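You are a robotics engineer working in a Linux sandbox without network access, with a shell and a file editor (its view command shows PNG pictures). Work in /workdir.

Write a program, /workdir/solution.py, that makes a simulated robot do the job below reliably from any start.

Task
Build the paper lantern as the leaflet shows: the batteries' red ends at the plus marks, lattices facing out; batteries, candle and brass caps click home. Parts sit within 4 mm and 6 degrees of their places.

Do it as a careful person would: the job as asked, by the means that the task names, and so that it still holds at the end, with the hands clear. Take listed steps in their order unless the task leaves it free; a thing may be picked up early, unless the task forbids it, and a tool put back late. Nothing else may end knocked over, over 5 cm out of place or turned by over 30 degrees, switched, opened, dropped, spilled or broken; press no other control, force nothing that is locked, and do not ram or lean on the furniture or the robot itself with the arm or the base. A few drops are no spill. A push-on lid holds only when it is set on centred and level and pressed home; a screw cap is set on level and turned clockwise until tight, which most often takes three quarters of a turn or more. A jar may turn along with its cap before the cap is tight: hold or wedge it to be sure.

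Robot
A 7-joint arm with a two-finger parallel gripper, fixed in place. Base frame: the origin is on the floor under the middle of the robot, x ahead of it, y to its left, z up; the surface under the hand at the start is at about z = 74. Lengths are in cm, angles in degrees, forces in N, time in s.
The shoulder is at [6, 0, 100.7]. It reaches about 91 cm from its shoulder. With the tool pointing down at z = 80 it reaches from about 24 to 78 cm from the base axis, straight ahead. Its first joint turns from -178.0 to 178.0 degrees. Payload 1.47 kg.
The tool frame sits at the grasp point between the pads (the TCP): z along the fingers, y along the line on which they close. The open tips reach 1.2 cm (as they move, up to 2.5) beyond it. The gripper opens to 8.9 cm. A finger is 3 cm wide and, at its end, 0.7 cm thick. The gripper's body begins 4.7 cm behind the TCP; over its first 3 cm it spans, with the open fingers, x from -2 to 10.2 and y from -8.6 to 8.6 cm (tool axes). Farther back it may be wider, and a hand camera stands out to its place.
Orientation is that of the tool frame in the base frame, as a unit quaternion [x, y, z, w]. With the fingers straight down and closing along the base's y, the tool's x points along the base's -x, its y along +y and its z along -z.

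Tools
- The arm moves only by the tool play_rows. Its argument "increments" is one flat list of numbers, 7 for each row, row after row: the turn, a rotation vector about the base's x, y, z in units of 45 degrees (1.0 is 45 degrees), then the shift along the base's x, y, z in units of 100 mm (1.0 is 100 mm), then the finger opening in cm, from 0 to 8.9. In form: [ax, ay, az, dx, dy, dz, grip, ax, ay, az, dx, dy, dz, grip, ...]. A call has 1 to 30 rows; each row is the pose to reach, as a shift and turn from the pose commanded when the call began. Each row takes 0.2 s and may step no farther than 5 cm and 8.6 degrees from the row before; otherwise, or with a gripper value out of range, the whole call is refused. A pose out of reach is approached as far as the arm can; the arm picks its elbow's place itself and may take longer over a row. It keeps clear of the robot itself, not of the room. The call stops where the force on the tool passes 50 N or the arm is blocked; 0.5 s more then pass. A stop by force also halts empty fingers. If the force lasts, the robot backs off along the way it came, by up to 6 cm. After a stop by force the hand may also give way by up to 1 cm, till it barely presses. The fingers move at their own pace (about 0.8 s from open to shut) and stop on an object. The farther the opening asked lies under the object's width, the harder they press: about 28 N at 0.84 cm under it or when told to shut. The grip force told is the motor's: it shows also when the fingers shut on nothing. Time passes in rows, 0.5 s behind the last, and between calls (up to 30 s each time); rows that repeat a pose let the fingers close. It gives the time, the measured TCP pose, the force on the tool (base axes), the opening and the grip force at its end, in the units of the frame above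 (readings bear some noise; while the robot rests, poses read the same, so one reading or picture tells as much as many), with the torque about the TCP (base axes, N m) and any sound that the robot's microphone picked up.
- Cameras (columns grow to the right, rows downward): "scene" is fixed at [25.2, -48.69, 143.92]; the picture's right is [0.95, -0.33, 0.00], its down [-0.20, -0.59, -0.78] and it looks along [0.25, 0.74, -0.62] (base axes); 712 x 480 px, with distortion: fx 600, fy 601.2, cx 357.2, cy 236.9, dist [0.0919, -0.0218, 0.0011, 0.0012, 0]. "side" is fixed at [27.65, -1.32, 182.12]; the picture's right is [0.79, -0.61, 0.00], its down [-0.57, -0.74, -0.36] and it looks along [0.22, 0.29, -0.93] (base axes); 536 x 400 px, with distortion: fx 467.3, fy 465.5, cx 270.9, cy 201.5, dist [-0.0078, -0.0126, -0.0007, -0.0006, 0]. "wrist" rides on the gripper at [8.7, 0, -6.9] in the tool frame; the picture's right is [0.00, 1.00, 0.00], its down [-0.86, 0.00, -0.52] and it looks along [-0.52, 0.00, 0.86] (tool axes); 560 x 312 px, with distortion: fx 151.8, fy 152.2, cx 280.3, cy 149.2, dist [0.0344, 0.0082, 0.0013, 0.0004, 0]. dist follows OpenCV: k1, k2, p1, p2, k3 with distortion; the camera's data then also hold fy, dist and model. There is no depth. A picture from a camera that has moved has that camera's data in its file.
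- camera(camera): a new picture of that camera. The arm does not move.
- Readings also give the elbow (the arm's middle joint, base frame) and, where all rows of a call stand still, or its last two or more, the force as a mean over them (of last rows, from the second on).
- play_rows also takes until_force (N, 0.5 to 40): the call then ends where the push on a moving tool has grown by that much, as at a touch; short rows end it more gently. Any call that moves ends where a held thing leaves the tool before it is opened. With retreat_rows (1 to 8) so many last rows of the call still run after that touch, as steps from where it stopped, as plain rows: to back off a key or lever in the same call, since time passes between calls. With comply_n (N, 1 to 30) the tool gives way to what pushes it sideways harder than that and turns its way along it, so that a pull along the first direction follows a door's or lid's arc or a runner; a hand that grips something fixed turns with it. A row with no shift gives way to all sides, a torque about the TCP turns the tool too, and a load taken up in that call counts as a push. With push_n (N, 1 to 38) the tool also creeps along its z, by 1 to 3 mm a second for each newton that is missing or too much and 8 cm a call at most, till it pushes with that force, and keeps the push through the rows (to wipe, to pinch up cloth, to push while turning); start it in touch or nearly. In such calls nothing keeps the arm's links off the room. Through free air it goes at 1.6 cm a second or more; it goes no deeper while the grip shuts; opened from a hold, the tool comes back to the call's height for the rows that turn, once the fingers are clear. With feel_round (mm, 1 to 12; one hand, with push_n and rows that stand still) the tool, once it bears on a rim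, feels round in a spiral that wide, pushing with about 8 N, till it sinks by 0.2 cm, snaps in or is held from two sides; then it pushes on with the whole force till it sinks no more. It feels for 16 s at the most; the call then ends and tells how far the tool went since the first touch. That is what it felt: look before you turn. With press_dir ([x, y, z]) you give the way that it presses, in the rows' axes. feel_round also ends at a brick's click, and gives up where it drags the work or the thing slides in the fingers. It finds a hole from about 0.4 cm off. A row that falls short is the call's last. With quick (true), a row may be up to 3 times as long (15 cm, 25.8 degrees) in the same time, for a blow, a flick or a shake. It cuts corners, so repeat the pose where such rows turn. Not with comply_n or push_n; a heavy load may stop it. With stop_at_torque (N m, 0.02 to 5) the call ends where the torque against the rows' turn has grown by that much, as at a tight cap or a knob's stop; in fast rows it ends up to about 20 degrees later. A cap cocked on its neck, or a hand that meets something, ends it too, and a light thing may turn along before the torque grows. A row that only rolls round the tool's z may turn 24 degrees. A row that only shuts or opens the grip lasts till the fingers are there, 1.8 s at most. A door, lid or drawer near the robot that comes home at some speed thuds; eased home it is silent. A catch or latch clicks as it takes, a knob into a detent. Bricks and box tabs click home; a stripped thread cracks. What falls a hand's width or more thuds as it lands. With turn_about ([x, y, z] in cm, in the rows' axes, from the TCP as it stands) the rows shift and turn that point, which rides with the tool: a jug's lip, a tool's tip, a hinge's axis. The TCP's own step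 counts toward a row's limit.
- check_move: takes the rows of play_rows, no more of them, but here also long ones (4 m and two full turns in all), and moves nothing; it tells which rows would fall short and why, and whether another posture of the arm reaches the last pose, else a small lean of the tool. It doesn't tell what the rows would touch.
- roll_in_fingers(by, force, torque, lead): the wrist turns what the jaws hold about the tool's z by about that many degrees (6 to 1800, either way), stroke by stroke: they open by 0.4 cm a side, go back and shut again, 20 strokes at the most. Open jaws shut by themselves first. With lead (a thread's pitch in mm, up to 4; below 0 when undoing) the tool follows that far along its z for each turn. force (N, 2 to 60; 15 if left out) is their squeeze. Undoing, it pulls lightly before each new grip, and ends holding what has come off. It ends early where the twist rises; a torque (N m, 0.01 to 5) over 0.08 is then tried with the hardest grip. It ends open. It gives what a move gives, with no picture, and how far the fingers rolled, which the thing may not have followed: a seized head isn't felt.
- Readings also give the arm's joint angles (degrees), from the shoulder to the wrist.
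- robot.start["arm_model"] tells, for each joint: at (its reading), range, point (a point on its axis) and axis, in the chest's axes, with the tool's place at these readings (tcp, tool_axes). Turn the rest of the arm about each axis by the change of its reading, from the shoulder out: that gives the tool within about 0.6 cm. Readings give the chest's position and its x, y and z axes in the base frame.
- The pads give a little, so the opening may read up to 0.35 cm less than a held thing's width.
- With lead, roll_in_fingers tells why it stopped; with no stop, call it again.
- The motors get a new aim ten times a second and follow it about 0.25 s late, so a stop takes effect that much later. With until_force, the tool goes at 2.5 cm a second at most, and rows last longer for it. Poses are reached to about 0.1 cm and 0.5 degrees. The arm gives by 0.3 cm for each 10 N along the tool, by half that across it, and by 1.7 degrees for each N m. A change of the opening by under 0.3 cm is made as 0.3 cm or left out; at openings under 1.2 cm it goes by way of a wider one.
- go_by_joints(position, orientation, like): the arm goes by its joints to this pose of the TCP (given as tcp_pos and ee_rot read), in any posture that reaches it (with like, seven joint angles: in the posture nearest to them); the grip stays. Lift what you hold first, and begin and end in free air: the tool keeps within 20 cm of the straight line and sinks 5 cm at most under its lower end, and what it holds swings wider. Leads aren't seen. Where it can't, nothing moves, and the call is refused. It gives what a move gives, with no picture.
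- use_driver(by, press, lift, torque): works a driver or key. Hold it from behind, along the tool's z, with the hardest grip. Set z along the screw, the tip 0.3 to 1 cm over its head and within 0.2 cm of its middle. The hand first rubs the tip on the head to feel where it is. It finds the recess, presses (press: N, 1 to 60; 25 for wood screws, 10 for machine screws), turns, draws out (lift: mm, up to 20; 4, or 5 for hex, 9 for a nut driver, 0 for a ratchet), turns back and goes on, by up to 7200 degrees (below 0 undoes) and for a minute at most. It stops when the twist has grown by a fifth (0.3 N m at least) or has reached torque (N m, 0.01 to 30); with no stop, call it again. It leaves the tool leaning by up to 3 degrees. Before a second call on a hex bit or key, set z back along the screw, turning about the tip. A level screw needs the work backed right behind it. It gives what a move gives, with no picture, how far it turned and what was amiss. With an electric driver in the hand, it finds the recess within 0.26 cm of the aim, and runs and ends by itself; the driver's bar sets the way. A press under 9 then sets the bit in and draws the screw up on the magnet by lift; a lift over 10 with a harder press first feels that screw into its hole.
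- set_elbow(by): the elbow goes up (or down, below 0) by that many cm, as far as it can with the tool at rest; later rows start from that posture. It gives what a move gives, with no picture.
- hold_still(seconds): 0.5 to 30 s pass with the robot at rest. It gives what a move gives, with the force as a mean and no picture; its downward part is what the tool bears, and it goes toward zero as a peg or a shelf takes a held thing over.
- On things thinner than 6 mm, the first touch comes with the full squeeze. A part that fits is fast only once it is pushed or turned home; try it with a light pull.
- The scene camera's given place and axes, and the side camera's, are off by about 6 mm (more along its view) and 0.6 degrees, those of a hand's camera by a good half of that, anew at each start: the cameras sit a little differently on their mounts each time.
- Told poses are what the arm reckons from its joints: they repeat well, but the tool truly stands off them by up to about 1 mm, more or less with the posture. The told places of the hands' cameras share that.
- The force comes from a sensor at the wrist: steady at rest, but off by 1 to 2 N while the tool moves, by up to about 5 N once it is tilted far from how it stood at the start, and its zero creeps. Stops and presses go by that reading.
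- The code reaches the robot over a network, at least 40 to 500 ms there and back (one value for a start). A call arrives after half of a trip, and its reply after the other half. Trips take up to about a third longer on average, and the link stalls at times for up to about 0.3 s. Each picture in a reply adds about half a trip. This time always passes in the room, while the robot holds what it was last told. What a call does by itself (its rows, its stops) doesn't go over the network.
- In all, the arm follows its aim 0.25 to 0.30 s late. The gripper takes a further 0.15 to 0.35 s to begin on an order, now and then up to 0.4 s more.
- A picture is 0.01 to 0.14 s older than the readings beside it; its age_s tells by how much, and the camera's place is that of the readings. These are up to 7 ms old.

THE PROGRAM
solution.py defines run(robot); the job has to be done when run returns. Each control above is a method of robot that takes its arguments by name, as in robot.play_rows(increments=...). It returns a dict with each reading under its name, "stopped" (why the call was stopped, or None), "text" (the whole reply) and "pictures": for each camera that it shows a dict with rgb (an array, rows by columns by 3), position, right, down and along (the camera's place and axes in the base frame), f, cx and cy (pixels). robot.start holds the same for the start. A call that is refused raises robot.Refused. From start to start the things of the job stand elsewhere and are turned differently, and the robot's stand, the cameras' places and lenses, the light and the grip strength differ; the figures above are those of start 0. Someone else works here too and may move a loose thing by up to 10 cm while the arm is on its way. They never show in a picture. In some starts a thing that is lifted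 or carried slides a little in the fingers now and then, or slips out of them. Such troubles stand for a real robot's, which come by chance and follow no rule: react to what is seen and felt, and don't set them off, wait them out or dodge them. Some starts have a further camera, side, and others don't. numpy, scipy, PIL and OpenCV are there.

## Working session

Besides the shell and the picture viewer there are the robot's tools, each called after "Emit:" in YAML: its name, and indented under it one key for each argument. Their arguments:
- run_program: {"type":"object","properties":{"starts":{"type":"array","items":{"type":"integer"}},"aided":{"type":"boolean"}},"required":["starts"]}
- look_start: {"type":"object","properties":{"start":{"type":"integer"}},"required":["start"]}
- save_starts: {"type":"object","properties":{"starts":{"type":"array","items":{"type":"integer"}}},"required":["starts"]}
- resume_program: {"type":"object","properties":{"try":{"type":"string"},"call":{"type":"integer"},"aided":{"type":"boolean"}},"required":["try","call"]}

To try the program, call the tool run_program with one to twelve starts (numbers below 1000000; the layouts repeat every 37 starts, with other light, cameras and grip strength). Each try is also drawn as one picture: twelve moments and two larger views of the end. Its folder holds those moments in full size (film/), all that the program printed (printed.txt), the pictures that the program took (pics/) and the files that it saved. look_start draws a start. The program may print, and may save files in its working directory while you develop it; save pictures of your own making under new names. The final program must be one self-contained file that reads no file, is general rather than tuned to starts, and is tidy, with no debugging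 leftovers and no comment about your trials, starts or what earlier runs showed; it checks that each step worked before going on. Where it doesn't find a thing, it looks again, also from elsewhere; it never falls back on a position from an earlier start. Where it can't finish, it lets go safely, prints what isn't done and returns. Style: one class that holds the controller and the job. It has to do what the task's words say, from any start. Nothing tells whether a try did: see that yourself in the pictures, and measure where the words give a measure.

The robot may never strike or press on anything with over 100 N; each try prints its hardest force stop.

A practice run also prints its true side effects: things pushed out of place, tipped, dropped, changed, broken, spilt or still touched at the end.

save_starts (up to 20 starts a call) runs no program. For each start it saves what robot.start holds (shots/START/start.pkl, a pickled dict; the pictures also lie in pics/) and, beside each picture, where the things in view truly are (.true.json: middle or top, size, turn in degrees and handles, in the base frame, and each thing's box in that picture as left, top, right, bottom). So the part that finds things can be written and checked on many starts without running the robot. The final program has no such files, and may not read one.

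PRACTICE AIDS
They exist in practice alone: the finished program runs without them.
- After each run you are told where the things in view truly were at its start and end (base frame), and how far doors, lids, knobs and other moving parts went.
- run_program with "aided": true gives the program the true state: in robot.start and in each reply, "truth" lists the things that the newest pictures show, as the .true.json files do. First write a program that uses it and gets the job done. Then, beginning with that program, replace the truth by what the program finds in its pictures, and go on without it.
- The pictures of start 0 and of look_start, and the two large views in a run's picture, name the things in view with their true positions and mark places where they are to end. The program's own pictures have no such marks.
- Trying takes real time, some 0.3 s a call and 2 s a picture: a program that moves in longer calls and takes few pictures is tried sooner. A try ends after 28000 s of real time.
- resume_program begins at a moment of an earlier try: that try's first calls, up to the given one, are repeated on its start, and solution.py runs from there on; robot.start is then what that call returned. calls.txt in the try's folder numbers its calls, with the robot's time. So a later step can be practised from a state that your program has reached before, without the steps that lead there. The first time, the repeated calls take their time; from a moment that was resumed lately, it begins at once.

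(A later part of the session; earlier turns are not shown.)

```bash
cd /workdir && cat src/b_model.py
```

```text
# ---------------------------------------------------------------- the hand

CAMERA_PLACE = np.array([8.7, 0, -6.9])
CAMERA_LOOK = unit([-0.517, 0, 0.856])
HAND_BODY = [
    solid([(sx * x, sy * y, z) for x, y, z in ((2.0, 4.8, -4.6), (2.3, 5.2, -5.5), (3.7, 5.0, -13))
           for sx in (-1, 1) for sy in (-1, 1)]),
    lathe([(5.0, -13), (5.0, -30)], 10),
    block((-5.5, -3), 2.2, (-13, -8.4))]
HAND_CAMERA = [
    solid([(x, y, z) for x, z in ((7.3, -7.6), (10.1, -5.9), (11.6, -8.5), (8.8, -10.2)) for y in (-1.6, 1.6)]),
    solid([(x, y, z) for x, z in ((8, -8.4), (9, -10), (3, -13.8), (3, -12)) for y in (-0.7, 0.7)])]
FINGER_CACHE = {}


def tip_reach(opening):
    """How far the finger tips stand beyond the TCP."""
    return np.sqrt(5.5 ** 2 - ((opening - 1.8) / 2) ** 2) - 3


def hand_solids(opening):
    """Fingers, links and body in the tool frame."""
    opening = round(opening * 20) / 20
    if opening not in FINGER_CACHE:
        y, z = opening / 2, tip_reach(opening)
        elbow_y, elbow_z = np.interp(opening, (0, 3.2, 6, 8.9), (5.1, 6.6, 7.7, 8.6)), z - 7.5
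        outlines = [(1.5, [(y, z), (y + 0.7, z), (y + 0.7, z - 5), (y, z - 5)]),
                    (1.0, [(y + 0.7, z - 1.5), (y + 1.3, z - 1.5), (y + 1.3, z - 5), (y + 0.7, z - 5)]),
                    (1.6, [(y + 0.1, z - 5), (y + 1.6, z - 4.3), (elbow_y, elbow_z + 0.6),
                           (elbow_y, elbow_z - 0.8), (3, -9.5)])]
        FINGER_CACHE[opening] = [solid([(x, side * y, z) for y, z in outline for x in (-half, half)])
                                 for half, outline in outlines for side in (-1, 1)] + HAND_BODY
    return FINGER_CACHE[opening]




# ---------------------------------------------------------------- the parts
#
# Traits of a model:
#   colours: (material, points) that tell it from other things and from itself turned round
#   plan:    (material, x span, y span, weight), how it looks from above at the height plan_z
#   lies:    the ways in which it rests on the ground under that plan
#   twins:   the turns about its z that leave it the same

ROUND = 24
TABLE = 74.0
MAT_TOP = TABLE + 0.8
CORNERS = [(6, 6), (-6, 6), (-6, -6), (6, -6)]


def spots(xs, ys, zs):
    return np.array(list(itertools.product(xs, ys, zs)), float)


def framed(material, x, y, rim):
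    """The plan of a rectangle of some material with none of it round about."""
    return [(material, (-x, x), (-y, y), 1)] + [
        (material, *spans, -0.25) for side in (-1, 1)
        for spans in ((sorted((side * (x + rim), side * (x + 2 * rim))), (-y, y)),
                      ((-x, x), sorted((side * (y + rim), side * (y + 2 * rim)))))]


def turned(lies, step):
    return [turn(Z, yaw) @ T for T in lies for yaw in range(0, 360, step)]


def mat_shape(name, holders, colours):
    """The origin lies in the top face; the holders are towards +y."""
    return shape(name, [block(14.4, 16.4, (-0.8, 0))], plain=holders, spacing=1.0, colours=colours,
                 plan=framed("pale", 14, 16, 1.2), plan_z=0.8, lies=turned([shift(z=0.8)], 90), twins=1)


def post_mat_shape():
    holders = [block((x - 1.3, x + 1.3), (4.9, 7.5), (0, 2)) for x in POST_ROW]
    cradles = [block((7.4, 12.6), (y - 0.4, y + 0.4), (0, 0.4)) for y in (-8.5, -13.5)]
    clips = [block((x - 0.3, x + 0.3), (y + side - 0.15, y + side + 0.15), (0, 1.15))
             for x in (8.1, 11.9) for y in (-8.5, -13.5) for side in (-0.88, 0.88)]
    return mat_shape("mat of the posts", holders + cradles + clips, [("timber", spots(POST_ROW, [6.2], [4, 7, 10]))])


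def panel_mat_shape():
    racks = [block((x - 6.2, x + 6.2), (y - 0.9, y + 0.9), (0, 1.4)) for x in (-7.2, 7.2) for y in (0.5, 7.5)]
    return mat_shape("mat of the panels", racks, [("pink", spots([4.5, 7.2, 9.9], [0.5, 7.5], [4, 8]))])


def leaflet_shape():
    """The origin lies in the lower edge; the board leans back towards +y."""
    board = solid([(x, y + back, z) for x in (-20.5, 20.5) for y, z in ((0, 0), (14.5, 25.1)) for back in (0, 0.3)])
    plan = [("grey", (-20, 20), (0.3, 6), 1), ("table", (-20, 20), (0.3, 6), -0.5), ("grey", (-20, 20), (-3, -0.5), -0.6),
            ("grey", (-24, -21.5), (-1, 0.5), -0.2), ("grey", (21.5, 24), (-1, 0.5), -0.2)]
    return shape("leaflet", [board], spacing=1.5, colours=[("grey", spots(range(-18, 19, 6), [0.4], [0.7]))],
                 plan=plan, plan_z=0, lies=[np.eye(4)], twins=1,
                 room=[solid([(x, y, z) for x in (-23, 23) for y, z in ((-2, 0), (13, 27), (19, 27), (19, 0))])])


def plinth_shape():
    """The origin lies in the top face; the plus marks are towards +x."""
    solids = [block(8, 8, (-2.8, 0)), lathe([(2.0, 0), (2.0, 0.7)])]
    marks = [edge for x, y in CORNERS for edge in loop(square(x, y, 0, 0.625), Z)] + loop(ring(1.6, 0.7), Z)
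    for y in (-3.4, 3.4):
        solids.append(block(2.6, (y - 0.4, y + 0.4), (0, 0.4)))
        solids += [block(sorted((side * 2.62, side * 2.9)), (y - 0.5, y + 0.5), (0, 1.15)) for side in (-1, 1)]
        solids += [block((x - 0.28, x + 0.28), sorted((y + side * 0.75, y + side * 1.01)), (0, 1.15))
                   for x in (-1.9, 1.9) for side in (-1, 1)]
    colours = [("wood", spots([-5, 5], [-1, 1], [0])), ("wood", spots([-2, 2], [-6, 6], [0])),
               ("pink", spots([3.3, 3.7], [-3.4, 3.4], [0.1]))]
    return shape("plinth", solids, marks, colours=colours, plan=framed("wood", 7.5, 7.5, 1.5), plan_z=2.8,
                 lies=turned([shift(z=2.8)], 90), twins=1)


def post_shape():
    """The origin lies in the shoulder; the grooves face +x and +y."""
    body, rim, floor = (0, 12), 0.375, 0.5
    tenon = solid(square(0, 0, 0, 0.58) + square(0, 0, -1.7, 0.58) + square(0, 0, -1.85, 0.43))
    solids = [block((-1, floor), (-1, floor), body), block((floor, 1), (-1, -rim), body),
              block((-1, -rim), (floor, 1), body), block((rim, 1), (rim, 1), body),
              lathe([(0.35, 12), (0.35, 13.9), (0.2, 14.4)], 12), tenon]
    lies = [shift(-5.1, 0, 1) @ turn(Y, 90) @ turn(Z, roll) for roll in range(0, 360, 90)]
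    return shape("post", solids, plan=framed("wood", 6.5, 0.8, 0.7), plan_z=1.5, lies=turned(lies, 180),
                 colours=[("timber", spots([0], [0], [2, 4, 6, 8, 10])), ("brass", spots([0], [0], [13.2, 13.8]))],
                 twins=1)


def panel_shape(name, paper):
    """The origin lies in the lower edge; the lattice faces -y."""
    window = [(-4.45, 1), (4.45, 1), (4.45, 10.8), (-4.45, 10.8)]
    marks = [edge for side in (-1, 1) for edge in loop([(x, side * 0.3, z) for x, z in window], side * Y)]
    lies = [shift(z=0.3) @ turn(X, side) @ shift(z=-5.9) for side in (-90, 90)]
    plan = [(paper, (-4, 4), (-4.5, 4.5), 0.5), ("wood", (-5.4, 5.4), (5, 5.8), 0.25),
            ("wood", (-5.4, 5.4), (-5.8, -5), 0.25)]
    return shape(name, [block(5.45, 0.3, (0, 11.8))], marks, plan=plan, plan_z=0.6, lies=turned(lies, 180),
                 colours=[("timber", spots([-4, -2, 0, 2, 4], [0], [11.4]))],
                 twins=1)


def rail_shape():
    """The origin is the middle; the notches face +z."""
    solids = [block(8.4, 1, (-0.6, 0)), block(4.95, 1, (0, 0.6)),
              block((-8.4, -7.05), 1, (0, 0.6)), block((7.05, 8.4), 1, (0, 0.6))]
    marks = [edge for x in (-6, 6) for z, normal in ((0, Z), (-0.6, -Z)) for edge in loop(square(x, 0, z, 0.43), normal)]
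    lies = [shift(z=0.6 + 0.4 * abs(np.sin(np.radians(roll)))) @ turn(X, roll) for roll in range(0, 360, 30)]
    return shape("rail", solids, marks, colours=[("wood", spots([-7.7, -4, -2, 0, 2, 4, 7.7], [0], [0]))],
                 plan=framed("wood", 8, 0.7, 0.8), plan_z=1.2, lies=lies, twins=2)


def roof_shape():
    """The origin lies in the plug's lower face."""
    def outline(z):
        return [(a * p, b * q, z) for p, q in ((5.6, 4.0), (4.0, 5.6)) for a in (-1, 1) for b in (-1, 1)]
    solids = [solid(square(0, 0, 0, 4.7) + square(0, 0, 0.2, 4.9) + square(0, 0, 0.6, 4.9)),
              solid(outline(0.6) + outline(0.9) + square(0, 0, 2.2, 0.9)),
              lathe([(0.88, 2.2), (0.88, 4.2), (0.5, 4.6)], 16)]
    return shape("roof", solids, plan=framed("dark", 5, 5, 1), plan_z=1,
                 lies=[np.eye(4)] + turned([shift(z=0.1) @ turn(X, 7)], 90),
                 colours=[("dark", spots([-3.5, 3.5], [-3.5, 3.5], [1.2])), ("brass", spots([0], [0], [3.2]))],
                 twins=4)


def battery_shape():
    """The origin is the middle; the red end is towards +z."""
    plan = [("red", (1.1, 2.2), (-0.4, 0.4), 0.6), ("dark", (-2.2, 0.5), (-0.4, 0.4), 0.4)]
    return shape("battery", [lathe([(0.7, -2.5), (0.7, 2.4)], 20)], spacing=0.2, plan=plan, plan_z=0.7,
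                 colours=[("red", spots([0], [0], [1.5, 1.9])), ("dark", spots([0], [0], [-1.8, -0.8, 0]))],
                 lies=[shift(z=0.7 + abs(tilt) / 30) @ turn(Y, 90 + tilt) for tilt in (0, -14, 14)], twins=ROUND)


def candle_shape():
    """The origin lies in the base."""
    solids = [lathe([(1.5, 0), (1.5, 4.25)]), lathe([(0.3, 4.25), (0.44, 4.9), (0.3, 5.7), (0.1, 6.2)], 10)]
    return shape("candle", solids, plan=[("cream", (-1.6, 1.6), (-1.2, 1.2), 1)], plan_z=2,
                 colours=[("cream", spots([-0.7, 0.7], [-0.7, 0.7], [1, 2.5])), ("flame", spots([0], [0], [5.1, 5.5]))],
                 lies=[np.eye(4)] + turned([shift(-2.1, 0, 1.5) @ turn(Y, 90)], 45), twins=ROUND)


def cap_shape():
    """The origin lies in the open end."""
    return shape("cap", [lathe([(0.82, 0), (0.82, 1.2), (0.65, 1.55), (0.3, 1.8)], 20)], spacing=0.15,
                 plan=[("brass", (-0.5, 0.5), (-0.5, 0.5), 1)], plan_z=0.85,
                 colours=[("brass", spots([-0.3, 0.3], [-0.3, 0.3], [0.5, 1.1]))],
                 lies=[np.eye(4)] + turned([shift(-0.85, 0, 0.82) @ turn(Y, 90)], 45), twins=ROUND)


POST_ROW = (-9.5, -3, 3.5, 10)
POST_MAT, PANEL_MAT, LEAFLET = post_mat_shape(), panel_mat_shape(), leaflet_shape()
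PLINTH, POST, RAIL, ROOF = plinth_shape(), post_shape(), rail_shape(), roof_shape()
CREAM_PANEL, RED_PANEL = panel_shape("cream panel", "cream"), panel_shape("red panel", "red")
BATTERY, CANDLE, CAP = battery_shape(), candle_shape(), cap_shape()
RACKED = {
    "mat of the posts": [(POST, shift(x, 6.2, 2)) for x in POST_ROW],
    "mat of the panels": [(model, shift(x, y)) for model, x in ((CREAM_PANEL, -7.2), (RED_PANEL, 7.2))
                          for y in (0.5, 7.5)]}


def leaflet_steps():
    """The seats, step by step as the leaflet shows them."""
    def sides(yaws, T):
        return [turn(Z, yaw) @ shift(y=-6) @ T for yaw in yaws]
    steps = [("batteries", BATTERY, [shift(0, y, 1.1) @ turn(Y, 90) for y in (-3.4, 3.4)], 0.75),
             ("candle", CANDLE, [np.eye(4)], 0.7),
             ("posts", POST, sides((0, 90, 180, 270), shift(x=-6)), 1.85),
             ("cream panels", CREAM_PANEL, sides((0, 180), np.eye(4)), 12),
             ("red panels", RED_PANEL, sides((90, 270), np.eye(4)), 12),
             ("lower rails", RAIL, sides((0, 180), shift(z=12.6)), 2.4),
             ("upper rails", RAIL, sides((90, 270), shift(z=12.6) @ turn(X, 180)), 1.8),
             ("brass caps", CAP, [shift(x, y, 13.2) for x, y in CORNERS], 1.2),
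             ("roof", ROOF, [shift(z=12.6)], 0.6)]
    return [(name, [SimpleNamespace(key=(name, k), model=model, pose=T, entry=entry, part=None)
                    for k, T in enumerate(poses)]) for name, model, poses, entry in steps]


def way(axes, width, anchor, depth, contacts, least, cost=0.0):
    """A way to take a part: the fingers close along one of the axes (any across z if there are none).

    The anchor is best held that deep behind the tips; at least so many contacts must lie on the pads.
    A way with a cost only serves to move the part to where it can be taken better.
    """
    return SimpleNamespace(axes=axes, width=width, anchor=np.array(anchor, float), depth=depth,
                           contacts=contacts, least=least, cost=cost)


def on_axis(low, high):
    return spots([0], [0], np.arange(low, high + 0.01, 0.1))


TOP_FRAME = way([Y], 0.6, (0, 0, 11.3), 1.1, spots(np.arange(-5, 5.1, 0.25), [0], [11, 11.5]), 14)
WAYS = {
    "battery": [way(None, 1.4, (0, 0, 0), 0.4, on_axis(-2.3, 2.3), 9),
                way([Z], 5, (0, 0, 0), 0.45, spots([-0.1, 0.1], [-0.1, 0.1], [0]), 4, 1.0)],
    "candle": [way(None, 3, (0, 0, 2.6), 1.0, on_axis(0.2, 4.1), 14)],
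    "post": [way([X, Y], 2, (0, 0, 10.5), 1.4, on_axis(7, 11.8), 18)],
    "cream panel": [TOP_FRAME], "red panel": [TOP_FRAME],
    "rail": [way([Y], 2, (0, 0, 0), 0.35, spots(np.arange(-4.5, 4.6, 0.25), [0], [-0.4, 0, 0.4]), 9)]
    + [way([turn(X, roll)[:3, 1]], 2.25, (0, 0, 0), 0.5, spots(np.arange(-4.5, 4.6, 0.25), [0], [0]), 9, 1.0)
       for roll in (-22, -11, 11, 22)],
    "cap": [way(None, 1.64, (0, 0, 0.7), 0.5, on_axis(0.1, 1.2), 7),
            way([Z], 1.8, (0, 0, 0.9), 0.55, spots([-0.15, 0.15], [-0.15, 0.15], [0.9]), 4, 1.5)],
    "roof": [way(None, 1.76, (0, 0, 3.4), 0.9, on_axis(2.4, 4.2), 11)]}
LIFT = {"post": 2.8}
RIGHTS_ITSELF = {"cap": 24, "candle": 10, "rail": 12, "battery": 16}
```

```bash
cd /workdir && cat src/c_fit.py src/d_find.py
```

```text
# ---------------------------------------------------------------- pictures

def ramp(value, none, full):
    return np.clip((value - none) / (full - none), 0, 1)


def materials(rgb):
    """How much each pixel looks like each material, whatever the light and the camera's cast."""
    log = np.log(cv2.GaussianBlur(rgb, (0, 0), 0.7) + 8)
    red, yellow, light = log[..., 0] - log[..., 1], log[..., 1] - log[..., 2], log.mean(2)
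    upper = np.s_[:len(rgb) * 55 // 100:2, ::2]
    bright, tint = light[upper] > np.percentile(light[upper], 90) - 0.6, (red + yellow)[upper]
    grey, board = bright & (tint < 0.62), bright & (tint > 0.8)
    white = [np.clip(np.median(c[upper][grey]), usual - 0.05, usual + 0.05) if grey.sum() > 300 else usual
             for c, usual in ((red, 0.18), (yellow, 0.23))]
    red, yellow = red - white[0], yellow - white[1]
    light = light - np.median(light[upper][board if board.sum() > 300 else bright])
    tint, woody = red + yellow, red - 0.75 * yellow - 0.06 * light
    return dict(
        grey=ramp(tint, 0.38, 0.22) * ramp(light, -1.2, -0.8), pale=ramp(tint, 0.38, 0.22) * ramp(light, -0.4, -0.2),
        table=ramp(tint, 0.3, 0.4) * ramp(woody, 0.1, 0.06) * ramp(light, -0.6, -0.4),
        wood=ramp(woody, 0.05, 0.1) * ramp(woody, 0.5, 0.4) * ramp(red, 0.1, 0.2),
        timber=ramp(red, 0.1, 0.25) * ramp(light, 0.1, -0.2),
        red=ramp(red - yellow, 0.3, 0.5), pink=ramp(red - yellow, 0.22, 0.45),
        dark=ramp(tint, 0.15, 0) * ramp(light, 0, -0.2),
        brass=ramp(yellow - red, 0.2, 0.4), flame=ramp(yellow - red, 0.08, 0.2) * ramp(yellow, 0.15, 0.3),
        cream=ramp(yellow, 0.02, 0.06) * ramp(yellow, 0.26, 0.18) * ramp(red, 0.15, 0.09) * ramp(light, 0, 0.3))


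def make_view(picture, tool, opening):
    """A picture of the hand's camera, with all that is needed to measure in it."""
    axes = np.c_[picture["right"], picture["down"], picture["along"]]
    rgb = np.asarray(picture["rgb"])[..., :3].astype(np.float32)
    return SimpleNamespace(
        rgb=rgb, smooth=cv2.GaussianBlur(rgb, (0, 0), 0.5), materials=materials(rgb), tool=tool, opening=opening,
        told=pose(Rotation.from_matrix(axes).as_matrix(), picture["position"]), fix=np.eye(4),
        focal=np.array([picture["f"], picture.get("fy", picture["f"])], float),
        centre=np.array([picture["cx"], picture["cy"]], float),
        dist=np.array(picture.get("dist", np.zeros(5)), float), size=np.array(rgb.shape[1::-1]))


def camera_of(view):
    return view.told @ view.fix


def to_pixels(view, local):
    """Pixels of points given in the camera's frame; points out of sight go far outside."""
    depth = np.maximum(local[..., 2], 1e-3)
    x, y = local[..., 0] / depth, local[..., 1] / depth
    k1, k2, p1, p2, k3 = view.dist
    r2 = x * x + y * y
    limit = 1.5 * ((view.size / 2 / view.focal) ** 2).sum()
    near = np.minimum(r2, limit)
    gain = 1 + near * (k1 + near * (k2 + near * k3))
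    inside = r2 < limit
    u = x * gain + inside * (2 * p1 * x * y + p2 * (r2 + 2 * x * x))
    v = y * gain + inside * (p1 * (r2 + 2 * y * y) + 2 * p2 * x * y)
    return np.clip(np.stack([u, v], -1) * view.focal + view.centre, -3000, 3000)


def project(view, points):
    return to_pixels(view, apply(inverse(camera_of(view)), points))


def in_frame(view, pixels, margin=2):
    return ((pixels > margin) & (pixels < view.size - 1 - margin)).all(-1)


def sample(image, pixels):
    grid = np.ascontiguousarray(pixels, np.float32)
    table = grid.reshape(-1, grid.shape[-2], 2)
    values = cv2.remap(image, table, None, cv2.INTER_LINEAR, borderMode=cv2.BORDER_REPLICATE)
    return values.reshape(grid.shape[:-1] + image.shape[2:])


def hidden_from(eye, points, screens):
    """Which points lie behind any of the screens, given as (solids, pose)."""
    hidden = np.zeros(len(points), bool)
    ends = points + 0.25 * unit(eye - points)
    for solids, T in screens:
        back = inverse(T)
        hidden |= blocked(solids, apply(back, eye), apply(back, ends), 0.06)
    return hidden


def screens_for(view, model, T, others):
    """The hand and those of the other things that may stand between the camera and a model."""
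    eye = camera_of(view)[:3, 3]
    to = apply(T, model.middle) - eye
    screens = [(hand_solids(view.opening), view.tool)]
    for other in others:
        at = apply(other.pose, other.model.middle) - eye
        share = np.clip(at @ to / (to @ to), 0, 1)
        if np.linalg.norm(at - share * to) < other.model.radius + model.radius:
            screens.append((other.model.solids, other.pose))
    return screens


def visible_edges(view, model, T, others=()):
    """The numbers of the model's edge points that the view should show."""
    camera = camera_of(view)[:3, 3]
    eye = apply(inverse(T), camera)
    look = unit(eye - model.points)
    f1, f2 = (look * model.n1).sum(1), (look * model.n2).sum(1)
    shown = np.flatnonzero((f1 * f2 < 0) | (model.sharp & (f1 > 0.08) & (f2 > 0.08)))
    shown = shown[in_frame(view, project(view, apply(T, model.points[shown])), 4)]
    if len(shown):
        shown = shown[~blocked(model.solids, eye, model.points[shown] + 0.05 * look[shown], -0.01)]
        shown = shown[~hidden_from(camera, apply(T, model.points[shown]), screens_for(view, model, T, others))]
    return shown


CONTRAST = np.array([[0.3, 0.5, 0.2], [0.9, -0.9, 0], [0.3, 0.4, -0.7]], np.float32).T


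def edge_search(view, pixels, along, reach):
    """Offsets across each expected edge to the likeliest real edge, and that edge's strength."""
    across = along[:, ::-1] * (1, -1)
    offsets = np.arange(-np.ceil(reach) - 1, np.ceil(reach) + 1.01, 0.5)
    line = pixels[:, None] + offsets[None, :, None] * across[:, None]
    profile = sum(sample(view.smooth, line + k * along[:, None]) for k in (-1, 0, 1)) / 3
    profile = (12 * np.sqrt(profile + 15)) @ CONTRAST
    slope = np.linalg.norm(profile[:, 2:] - profile[:, :-2], axis=2)
    before, at, after = slope[:, :-2], slope[:, 1:-1], slope[:, 2:]
    offsets = offsets[2:-2]
    merit = ((at >= before) & (at > after)) * at / (at + 4) * np.exp(-0.5 * (offsets / (0.7 * reach)) ** 2)
    rows, best = np.arange(len(pixels)), merit.argmax(1)
    before, at, after = before[rows, best], at[rows, best], after[rows, best]
    fine = 0.25 * (before - after) / np.minimum(before - 2 * at + after, -1e-6)
    return offsets[best] + np.clip(fine, -0.25, 0.25), np.where(merit[rows, best] > 0, at, 0), across


def edge_terms(view, model, T, shown, pivot, reach):
    """Per edge point: its miss in pixels, its length, its clearness and how part and camera move it."""
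    to_camera = inverse(camera_of(view))
    world = apply(T, model.points[shown])
    local = apply(to_camera, world)
    around = to_pixels(view, local[:, None] + 0.01 * np.eye(4, 3))
    pixels, lens = around[:, 3], (around[:, :3] - around[:, 3:]) / 0.01
    step = np.einsum("nji,nj->ni", lens, model.steps[shown] @ (to_camera @ T)[:3, :3].T)
    miss, strength, across = edge_search(view, pixels, unit(step), reach)
    pull = np.einsum("ni,nji->nj", across, lens)
    own = pull @ (to_camera @ pivot)[:3, :3]
    slopes = np.c_[own, np.radians(np.cross(apply(inverse(pivot), world), own)),
                   -pull, -np.radians(np.cross(local, pull))]
    return miss, np.minimum(np.linalg.norm(step, axis=1), 5), strength ** 2 / (strength ** 2 + 9), slopes


def fit(model, T, views, spread, others=(), reaches=(6, 4, 3, 2, 1.5, 1.5), pivot=None, camera_spread=None):
    """Moves a model until its edges lie on those in the views.

    spread says how far the pose may be off along and about the axes of the pivot.
    With camera_spread, the correction of the views' common camera is found too.
    """
    free = 6 if camera_spread is None else 12
    prior = np.diag(1 / np.r_[spread, camera_spread if free == 12 else []] ** 2)
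    pivot = T if pivot is None else pivot
    on_pivot, total, chosen = inverse(pivot) @ T, np.zeros(free), None
    for count, reach in enumerate(reaches):
        if count % 3 == 0:
            chosen = [(view, shown) for view in views for shown in [visible_edges(view, model, T, others)] if len(shown)]
        if not chosen:
            return SimpleNamespace(model=model, pose=T, score=0.0, seen=0.0, error=np.asarray(spread, float))
        miss, length, clear, J = map(np.concatenate, zip(
            *(edge_terms(view, model, T, shown, pivot, reach) for view, shown in chosen)))
        J, change = J[:, :free], np.zeros(free)
        for _ in range(4):
            weight = length * clear / (1 + ((miss - J @ change) / (0.3 * reach)) ** 2) ** 2 / reach ** 2
            normal = J.T @ (weight[:, None] * J) + prior
            change = np.linalg.solve(normal, J.T @ (weight * miss) - prior @ total)
        total += change
        pivot = pivot @ nudge(change[:6])
        T = pivot @ on_pivot
        if free == 12:
            fix = views[0].fix @ nudge(change[6:])
            for view in views:
                view.fix = fix
    agree = clear * np.exp(-0.5 * ((miss - J @ change) / 0.6) ** 2)
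    return SimpleNamespace(model=model, pose=T, score=(length * agree).sum() / length.sum(), seen=length.sum(),
                           error=np.sqrt(np.diag(np.linalg.inv(normal)))[:6])


def colour_match(model, T, views, others=()):
    """How well the views show the model's colours at this pose, from 0 to 1."""
    points = apply(T, np.vstack([group for _, group in model.colours]))
    owner = np.repeat(np.arange(len(model.colours)), [len(group) for _, group in model.colours])
    total, weight = np.full(len(model.colours), 0.004), np.full(len(model.colours), 0.01)
    for view in views:
        eye, pixels = camera_of(view)[:3, 3], project(view, points)
        shown = in_frame(view, pixels) & ~hidden_from(eye, points, screens_for(view, model, T, others))
        trust = shown * (20 / np.linalg.norm(points - eye, axis=1)) ** 2
        for k, (material, _) in enumerate(model.colours):
            total[k] += trust[owner == k] @ sample(view.materials[material], pixels[owner == k])
            weight[k] += trust[owner == k].sum()
    return (total / weight).mean()


# ---------------------------------------------------------------- finding things

MAP_SCALE = 3
NUMBERS = itertools.count()


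def thing(model, T, carrier=None):
    """Something on the table; one that sits in a carrier (a mat or the plinth) moves with it."""
    return SimpleNamespace(number=next(NUMBERS), model=model, pose=T, carrier=carrier, lost=False)


def middle_of(item):
    return apply(item.pose, item.model.middle)


def is_mat(item):
    return item.model.name in RACKED


def twin_near(model, T, reference):
    """The pose among those that look the same which is nearest to the reference."""
    R = T[:3, :3].T @ reference[:3, :3]
    roll = np.degrees(np.arctan2(R[1, 0] - R[0, 1], R[0, 0] + R[1, 1]))
    step = 360 / model.twins
    return T @ turn(Z, roll if model.twins == ROUND else step * round(roll / step))


def is_large(model):
    return model.radius > 11


def overlap(a, b):
    """Whether two things take up the same room."""
    cores = [(apply(inverse(q.pose) @ p.pose, np.vstack([group for _, group in p.model.colours])), q)
             for p, q in ((a, b), (b, a))]
    return any(depth_in(body, points).max() > -0.1 for points, q in cores for body in q.model.solids)


def ground_height(points, things):
    """The height of the table, mat or plinth under each point."""
    points = np.atleast_2d(points)
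    height = np.full(len(points), TABLE)
    for item in things:
        if is_mat(item) or item.model is PLINTH:
            local = apply(inverse(item.pose), np.c_[points[:, :2], np.full(len(points), item.pose[2, 3] - 0.4)])
            height = np.where(depth_in(item.model.solids[0], local) > 0, np.maximum(height, item.pose[2, 3]), height)
    return height


def uncovered(view, others):
    """A mask of the pixels that show neither the hand nor a known thing other than a mat."""
    mask = np.ones(view.rgb.shape[:2], np.uint8)
    screens = [(hand_solids(view.opening), view.tool)] + [(o.model.solids, o.pose) for o in others if not is_mat(o)]
    for solids, T in screens:
        to_camera = inverse(camera_of(view)) @ T
        for body in solids:
            local = apply(to_camera, body.skin)
            local = local[local[:, 2] > 0.5]
            if len(local) > 2:
                cv2.fillConvexPoly(mask, cv2.convexHull(np.round(to_pixels(view, local)).astype(np.int32)), 0)
    return cv2.erode(mask, np.ones((3, 3))).astype(np.float32)


def map_points(centre, half, height):
    steps = np.arange(-half, half, 1 / MAP_SCALE)
    x, y = np.meshgrid(centre[0] + steps, centre[1] + steps)
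    return np.dstack([x, y, np.broadcast_to(height, x.shape)])


def overhead(views, points, names, others):
    """Maps of some materials at a grid of points, drawn from all views that show them."""
    maps = {name: np.full(points.shape[:2], 0.002, np.float32) for name in names}
    weight = np.full(points.shape[:2], 0.01, np.float32)
    for view in views:
        local = apply(inverse(camera_of(view)), points).astype(np.float32)
        pixels = to_pixels(view, local)
        trust = in_frame(view, pixels) * sample(uncovered(view, others), pixels) * 900 / (local ** 2).sum(2)
        weight += trust
        for name in names:
            maps[name] += trust * sample(view.materials[name], pixels)
    return {name: maps[name] / weight for name in names}


def table_outline(views, centre, half):
    """The corners of the table top, as far as the views show it."""
    points = map_points(centre, half, TABLE)
    maps = overhead(views, points, ("table", "pale"), [])
    top = cv2.morphologyEx((maps["table"] + maps["pale"] > 0.6).astype(np.uint8), cv2.MORPH_OPEN, np.ones((4, 4)))
    count, labels, stats, _ = cv2.connectedComponentsWithStats(top)
    if count < 2:
        return None
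    found = points[labels == 1 + stats[1:, cv2.CC_STAT_AREA].argmax()]
    return cv2.convexHull(found[:, :2].astype(np.float32))


def proposals(model, views, others, table, centre, half, count):
    """The places and turns on the table where the views look most like the model's plan."""
    points = map_points(centre, half, TABLE)
    ground = ground_height(points.reshape(-1, 3), others).reshape(points.shape[:2])
    points[..., 2] = (TABLE if is_large(model) else ground) + model.plan_z
    maps = overhead(views, points, {material for material, *_ in model.plan}, others)
    on_table = np.zeros(points.shape[:2], np.uint8)
    cv2.fillConvexPoly(on_table, np.round((table - points[0, 0, :2]) * MAP_SCALE).astype(np.int32), 1)
    possible = cv2.dilate(on_table, np.ones((7, 7))) * ((ground == TABLE) | (not is_large(model)))
    maps = {name: values * possible for name, values in maps.items()}
    size = max(np.hypot(np.abs(xs).max(), np.abs(ys).max()) for _, xs, ys, _ in model.plan)
    steps = np.arange(-np.ceil(size * MAP_SCALE), np.ceil(size * MAP_SCALE) + 1) / MAP_SCALE
    grid = np.dstack(np.meshgrid(steps, steps, 0))
    best, best_yaw = np.full(on_table.shape, -1.0), np.zeros(on_table.shape)
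    whole = 360 if model in (BATTERY, LEAFLET) else 180
    for yaw in np.linspace(0, whole, int(whole * min(size, 10) / 50) + 1, endpoint=False):
        x, y, _ = apply(turn(Z, -yaw), grid).transpose(2, 0, 1)
        kernels = dict.fromkeys(maps, 0)
        for material, xs, ys, weight in model.plan:
            inside = (x >= xs[0]) & (x <= xs[1]) & (y >= ys[0]) & (y <= ys[1])
            kernels[material] = kernels[material] + weight * inside / inside.sum()
        score = sum(cv2.filter2D(maps[name], -1, kernels[name], borderType=cv2.BORDER_CONSTANT) for name in maps)
        best_yaw[score > best] = yaw
        best = np.maximum(best, score)
    found = []
    while len(found) < count and best.max() > 0.3:
        at = np.unravel_index(best.argmax(), best.shape)
        found.append(flat(*points[at][:2], points[at][2] - model.plan_z, best_yaw[at]))
        best[np.linalg.norm(points[..., :2] - points[at][:2], axis=2) < max(1.5, min(size / 2.5, 8))] = -1
    return found


def judged(result, views, others):
    """Adds to a fit how well its colours agree, and its worth as a whole."""
    result.colour = colour_match(result.model, result.pose, views, others)
    result.worth = result.score * (0.25 + 0.75 * result.colour)
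    return result


def fit_resting(model, T, yaw, views, others, reaches):
    """Fits a thing that rests on the ground, level or leaning on something."""
    pivot = flat(*apply(T, model.middle), yaw)
    spread = (2, 2, 0.05, 0.2, 0.2, 5) if is_large(model) else (0.7, 0.7, 0.4, 12, 8, 15)
    result = fit(model, T, views, spread, others, reaches, pivot)
    result.yaw = yaw
    return judged(result, views, others)


def identify(model, plan, views, others):
    """The best fit among all the ways in which the model may rest under a plan's pose."""
    yaw = bearing(plan[:3, 0])
    reaches = (8, 6, 4, 3, 2) if is_large(model) else (5, 3, 2)
    tried = [fit_resting(model, plan @ lie, yaw, views, others, reaches) for lie in model.lies]
    tried = sorted(tried, key=lambda r: -r.worth)[:3]
    return max((fit_resting(model, r.pose, yaw, views, others, (3, 2, 1.5, 1.5)) for r in tried), key=lambda r: r.worth)


def search(model, views, others, table, centre, half, wanted):
    """Up to so many things of one model that the views show and that are not among the others."""
    found = []
    for plan in proposals(model, views, others, table, centre, half, wanted + 2):
        near = sorted(views, key=lambda view: -len(visible_edges(view, model, plan @ model.lies[0], others))
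                      / np.linalg.norm(camera_of(view)[:3, 3] - plan[:3, 3]))[:3]
        found.append(identify(model, plan, near, others))
    chosen = []
    for result in sorted(found, key=lambda r: -r.worth):
        distinct = not any(overlap(result, other) for other in chosen + list(others) if other.model is model)
        if distinct and result.score > 0.25 and result.colour > 0.35 and len(chosen) < wanted:
            chosen.append(result)
    return chosen
```

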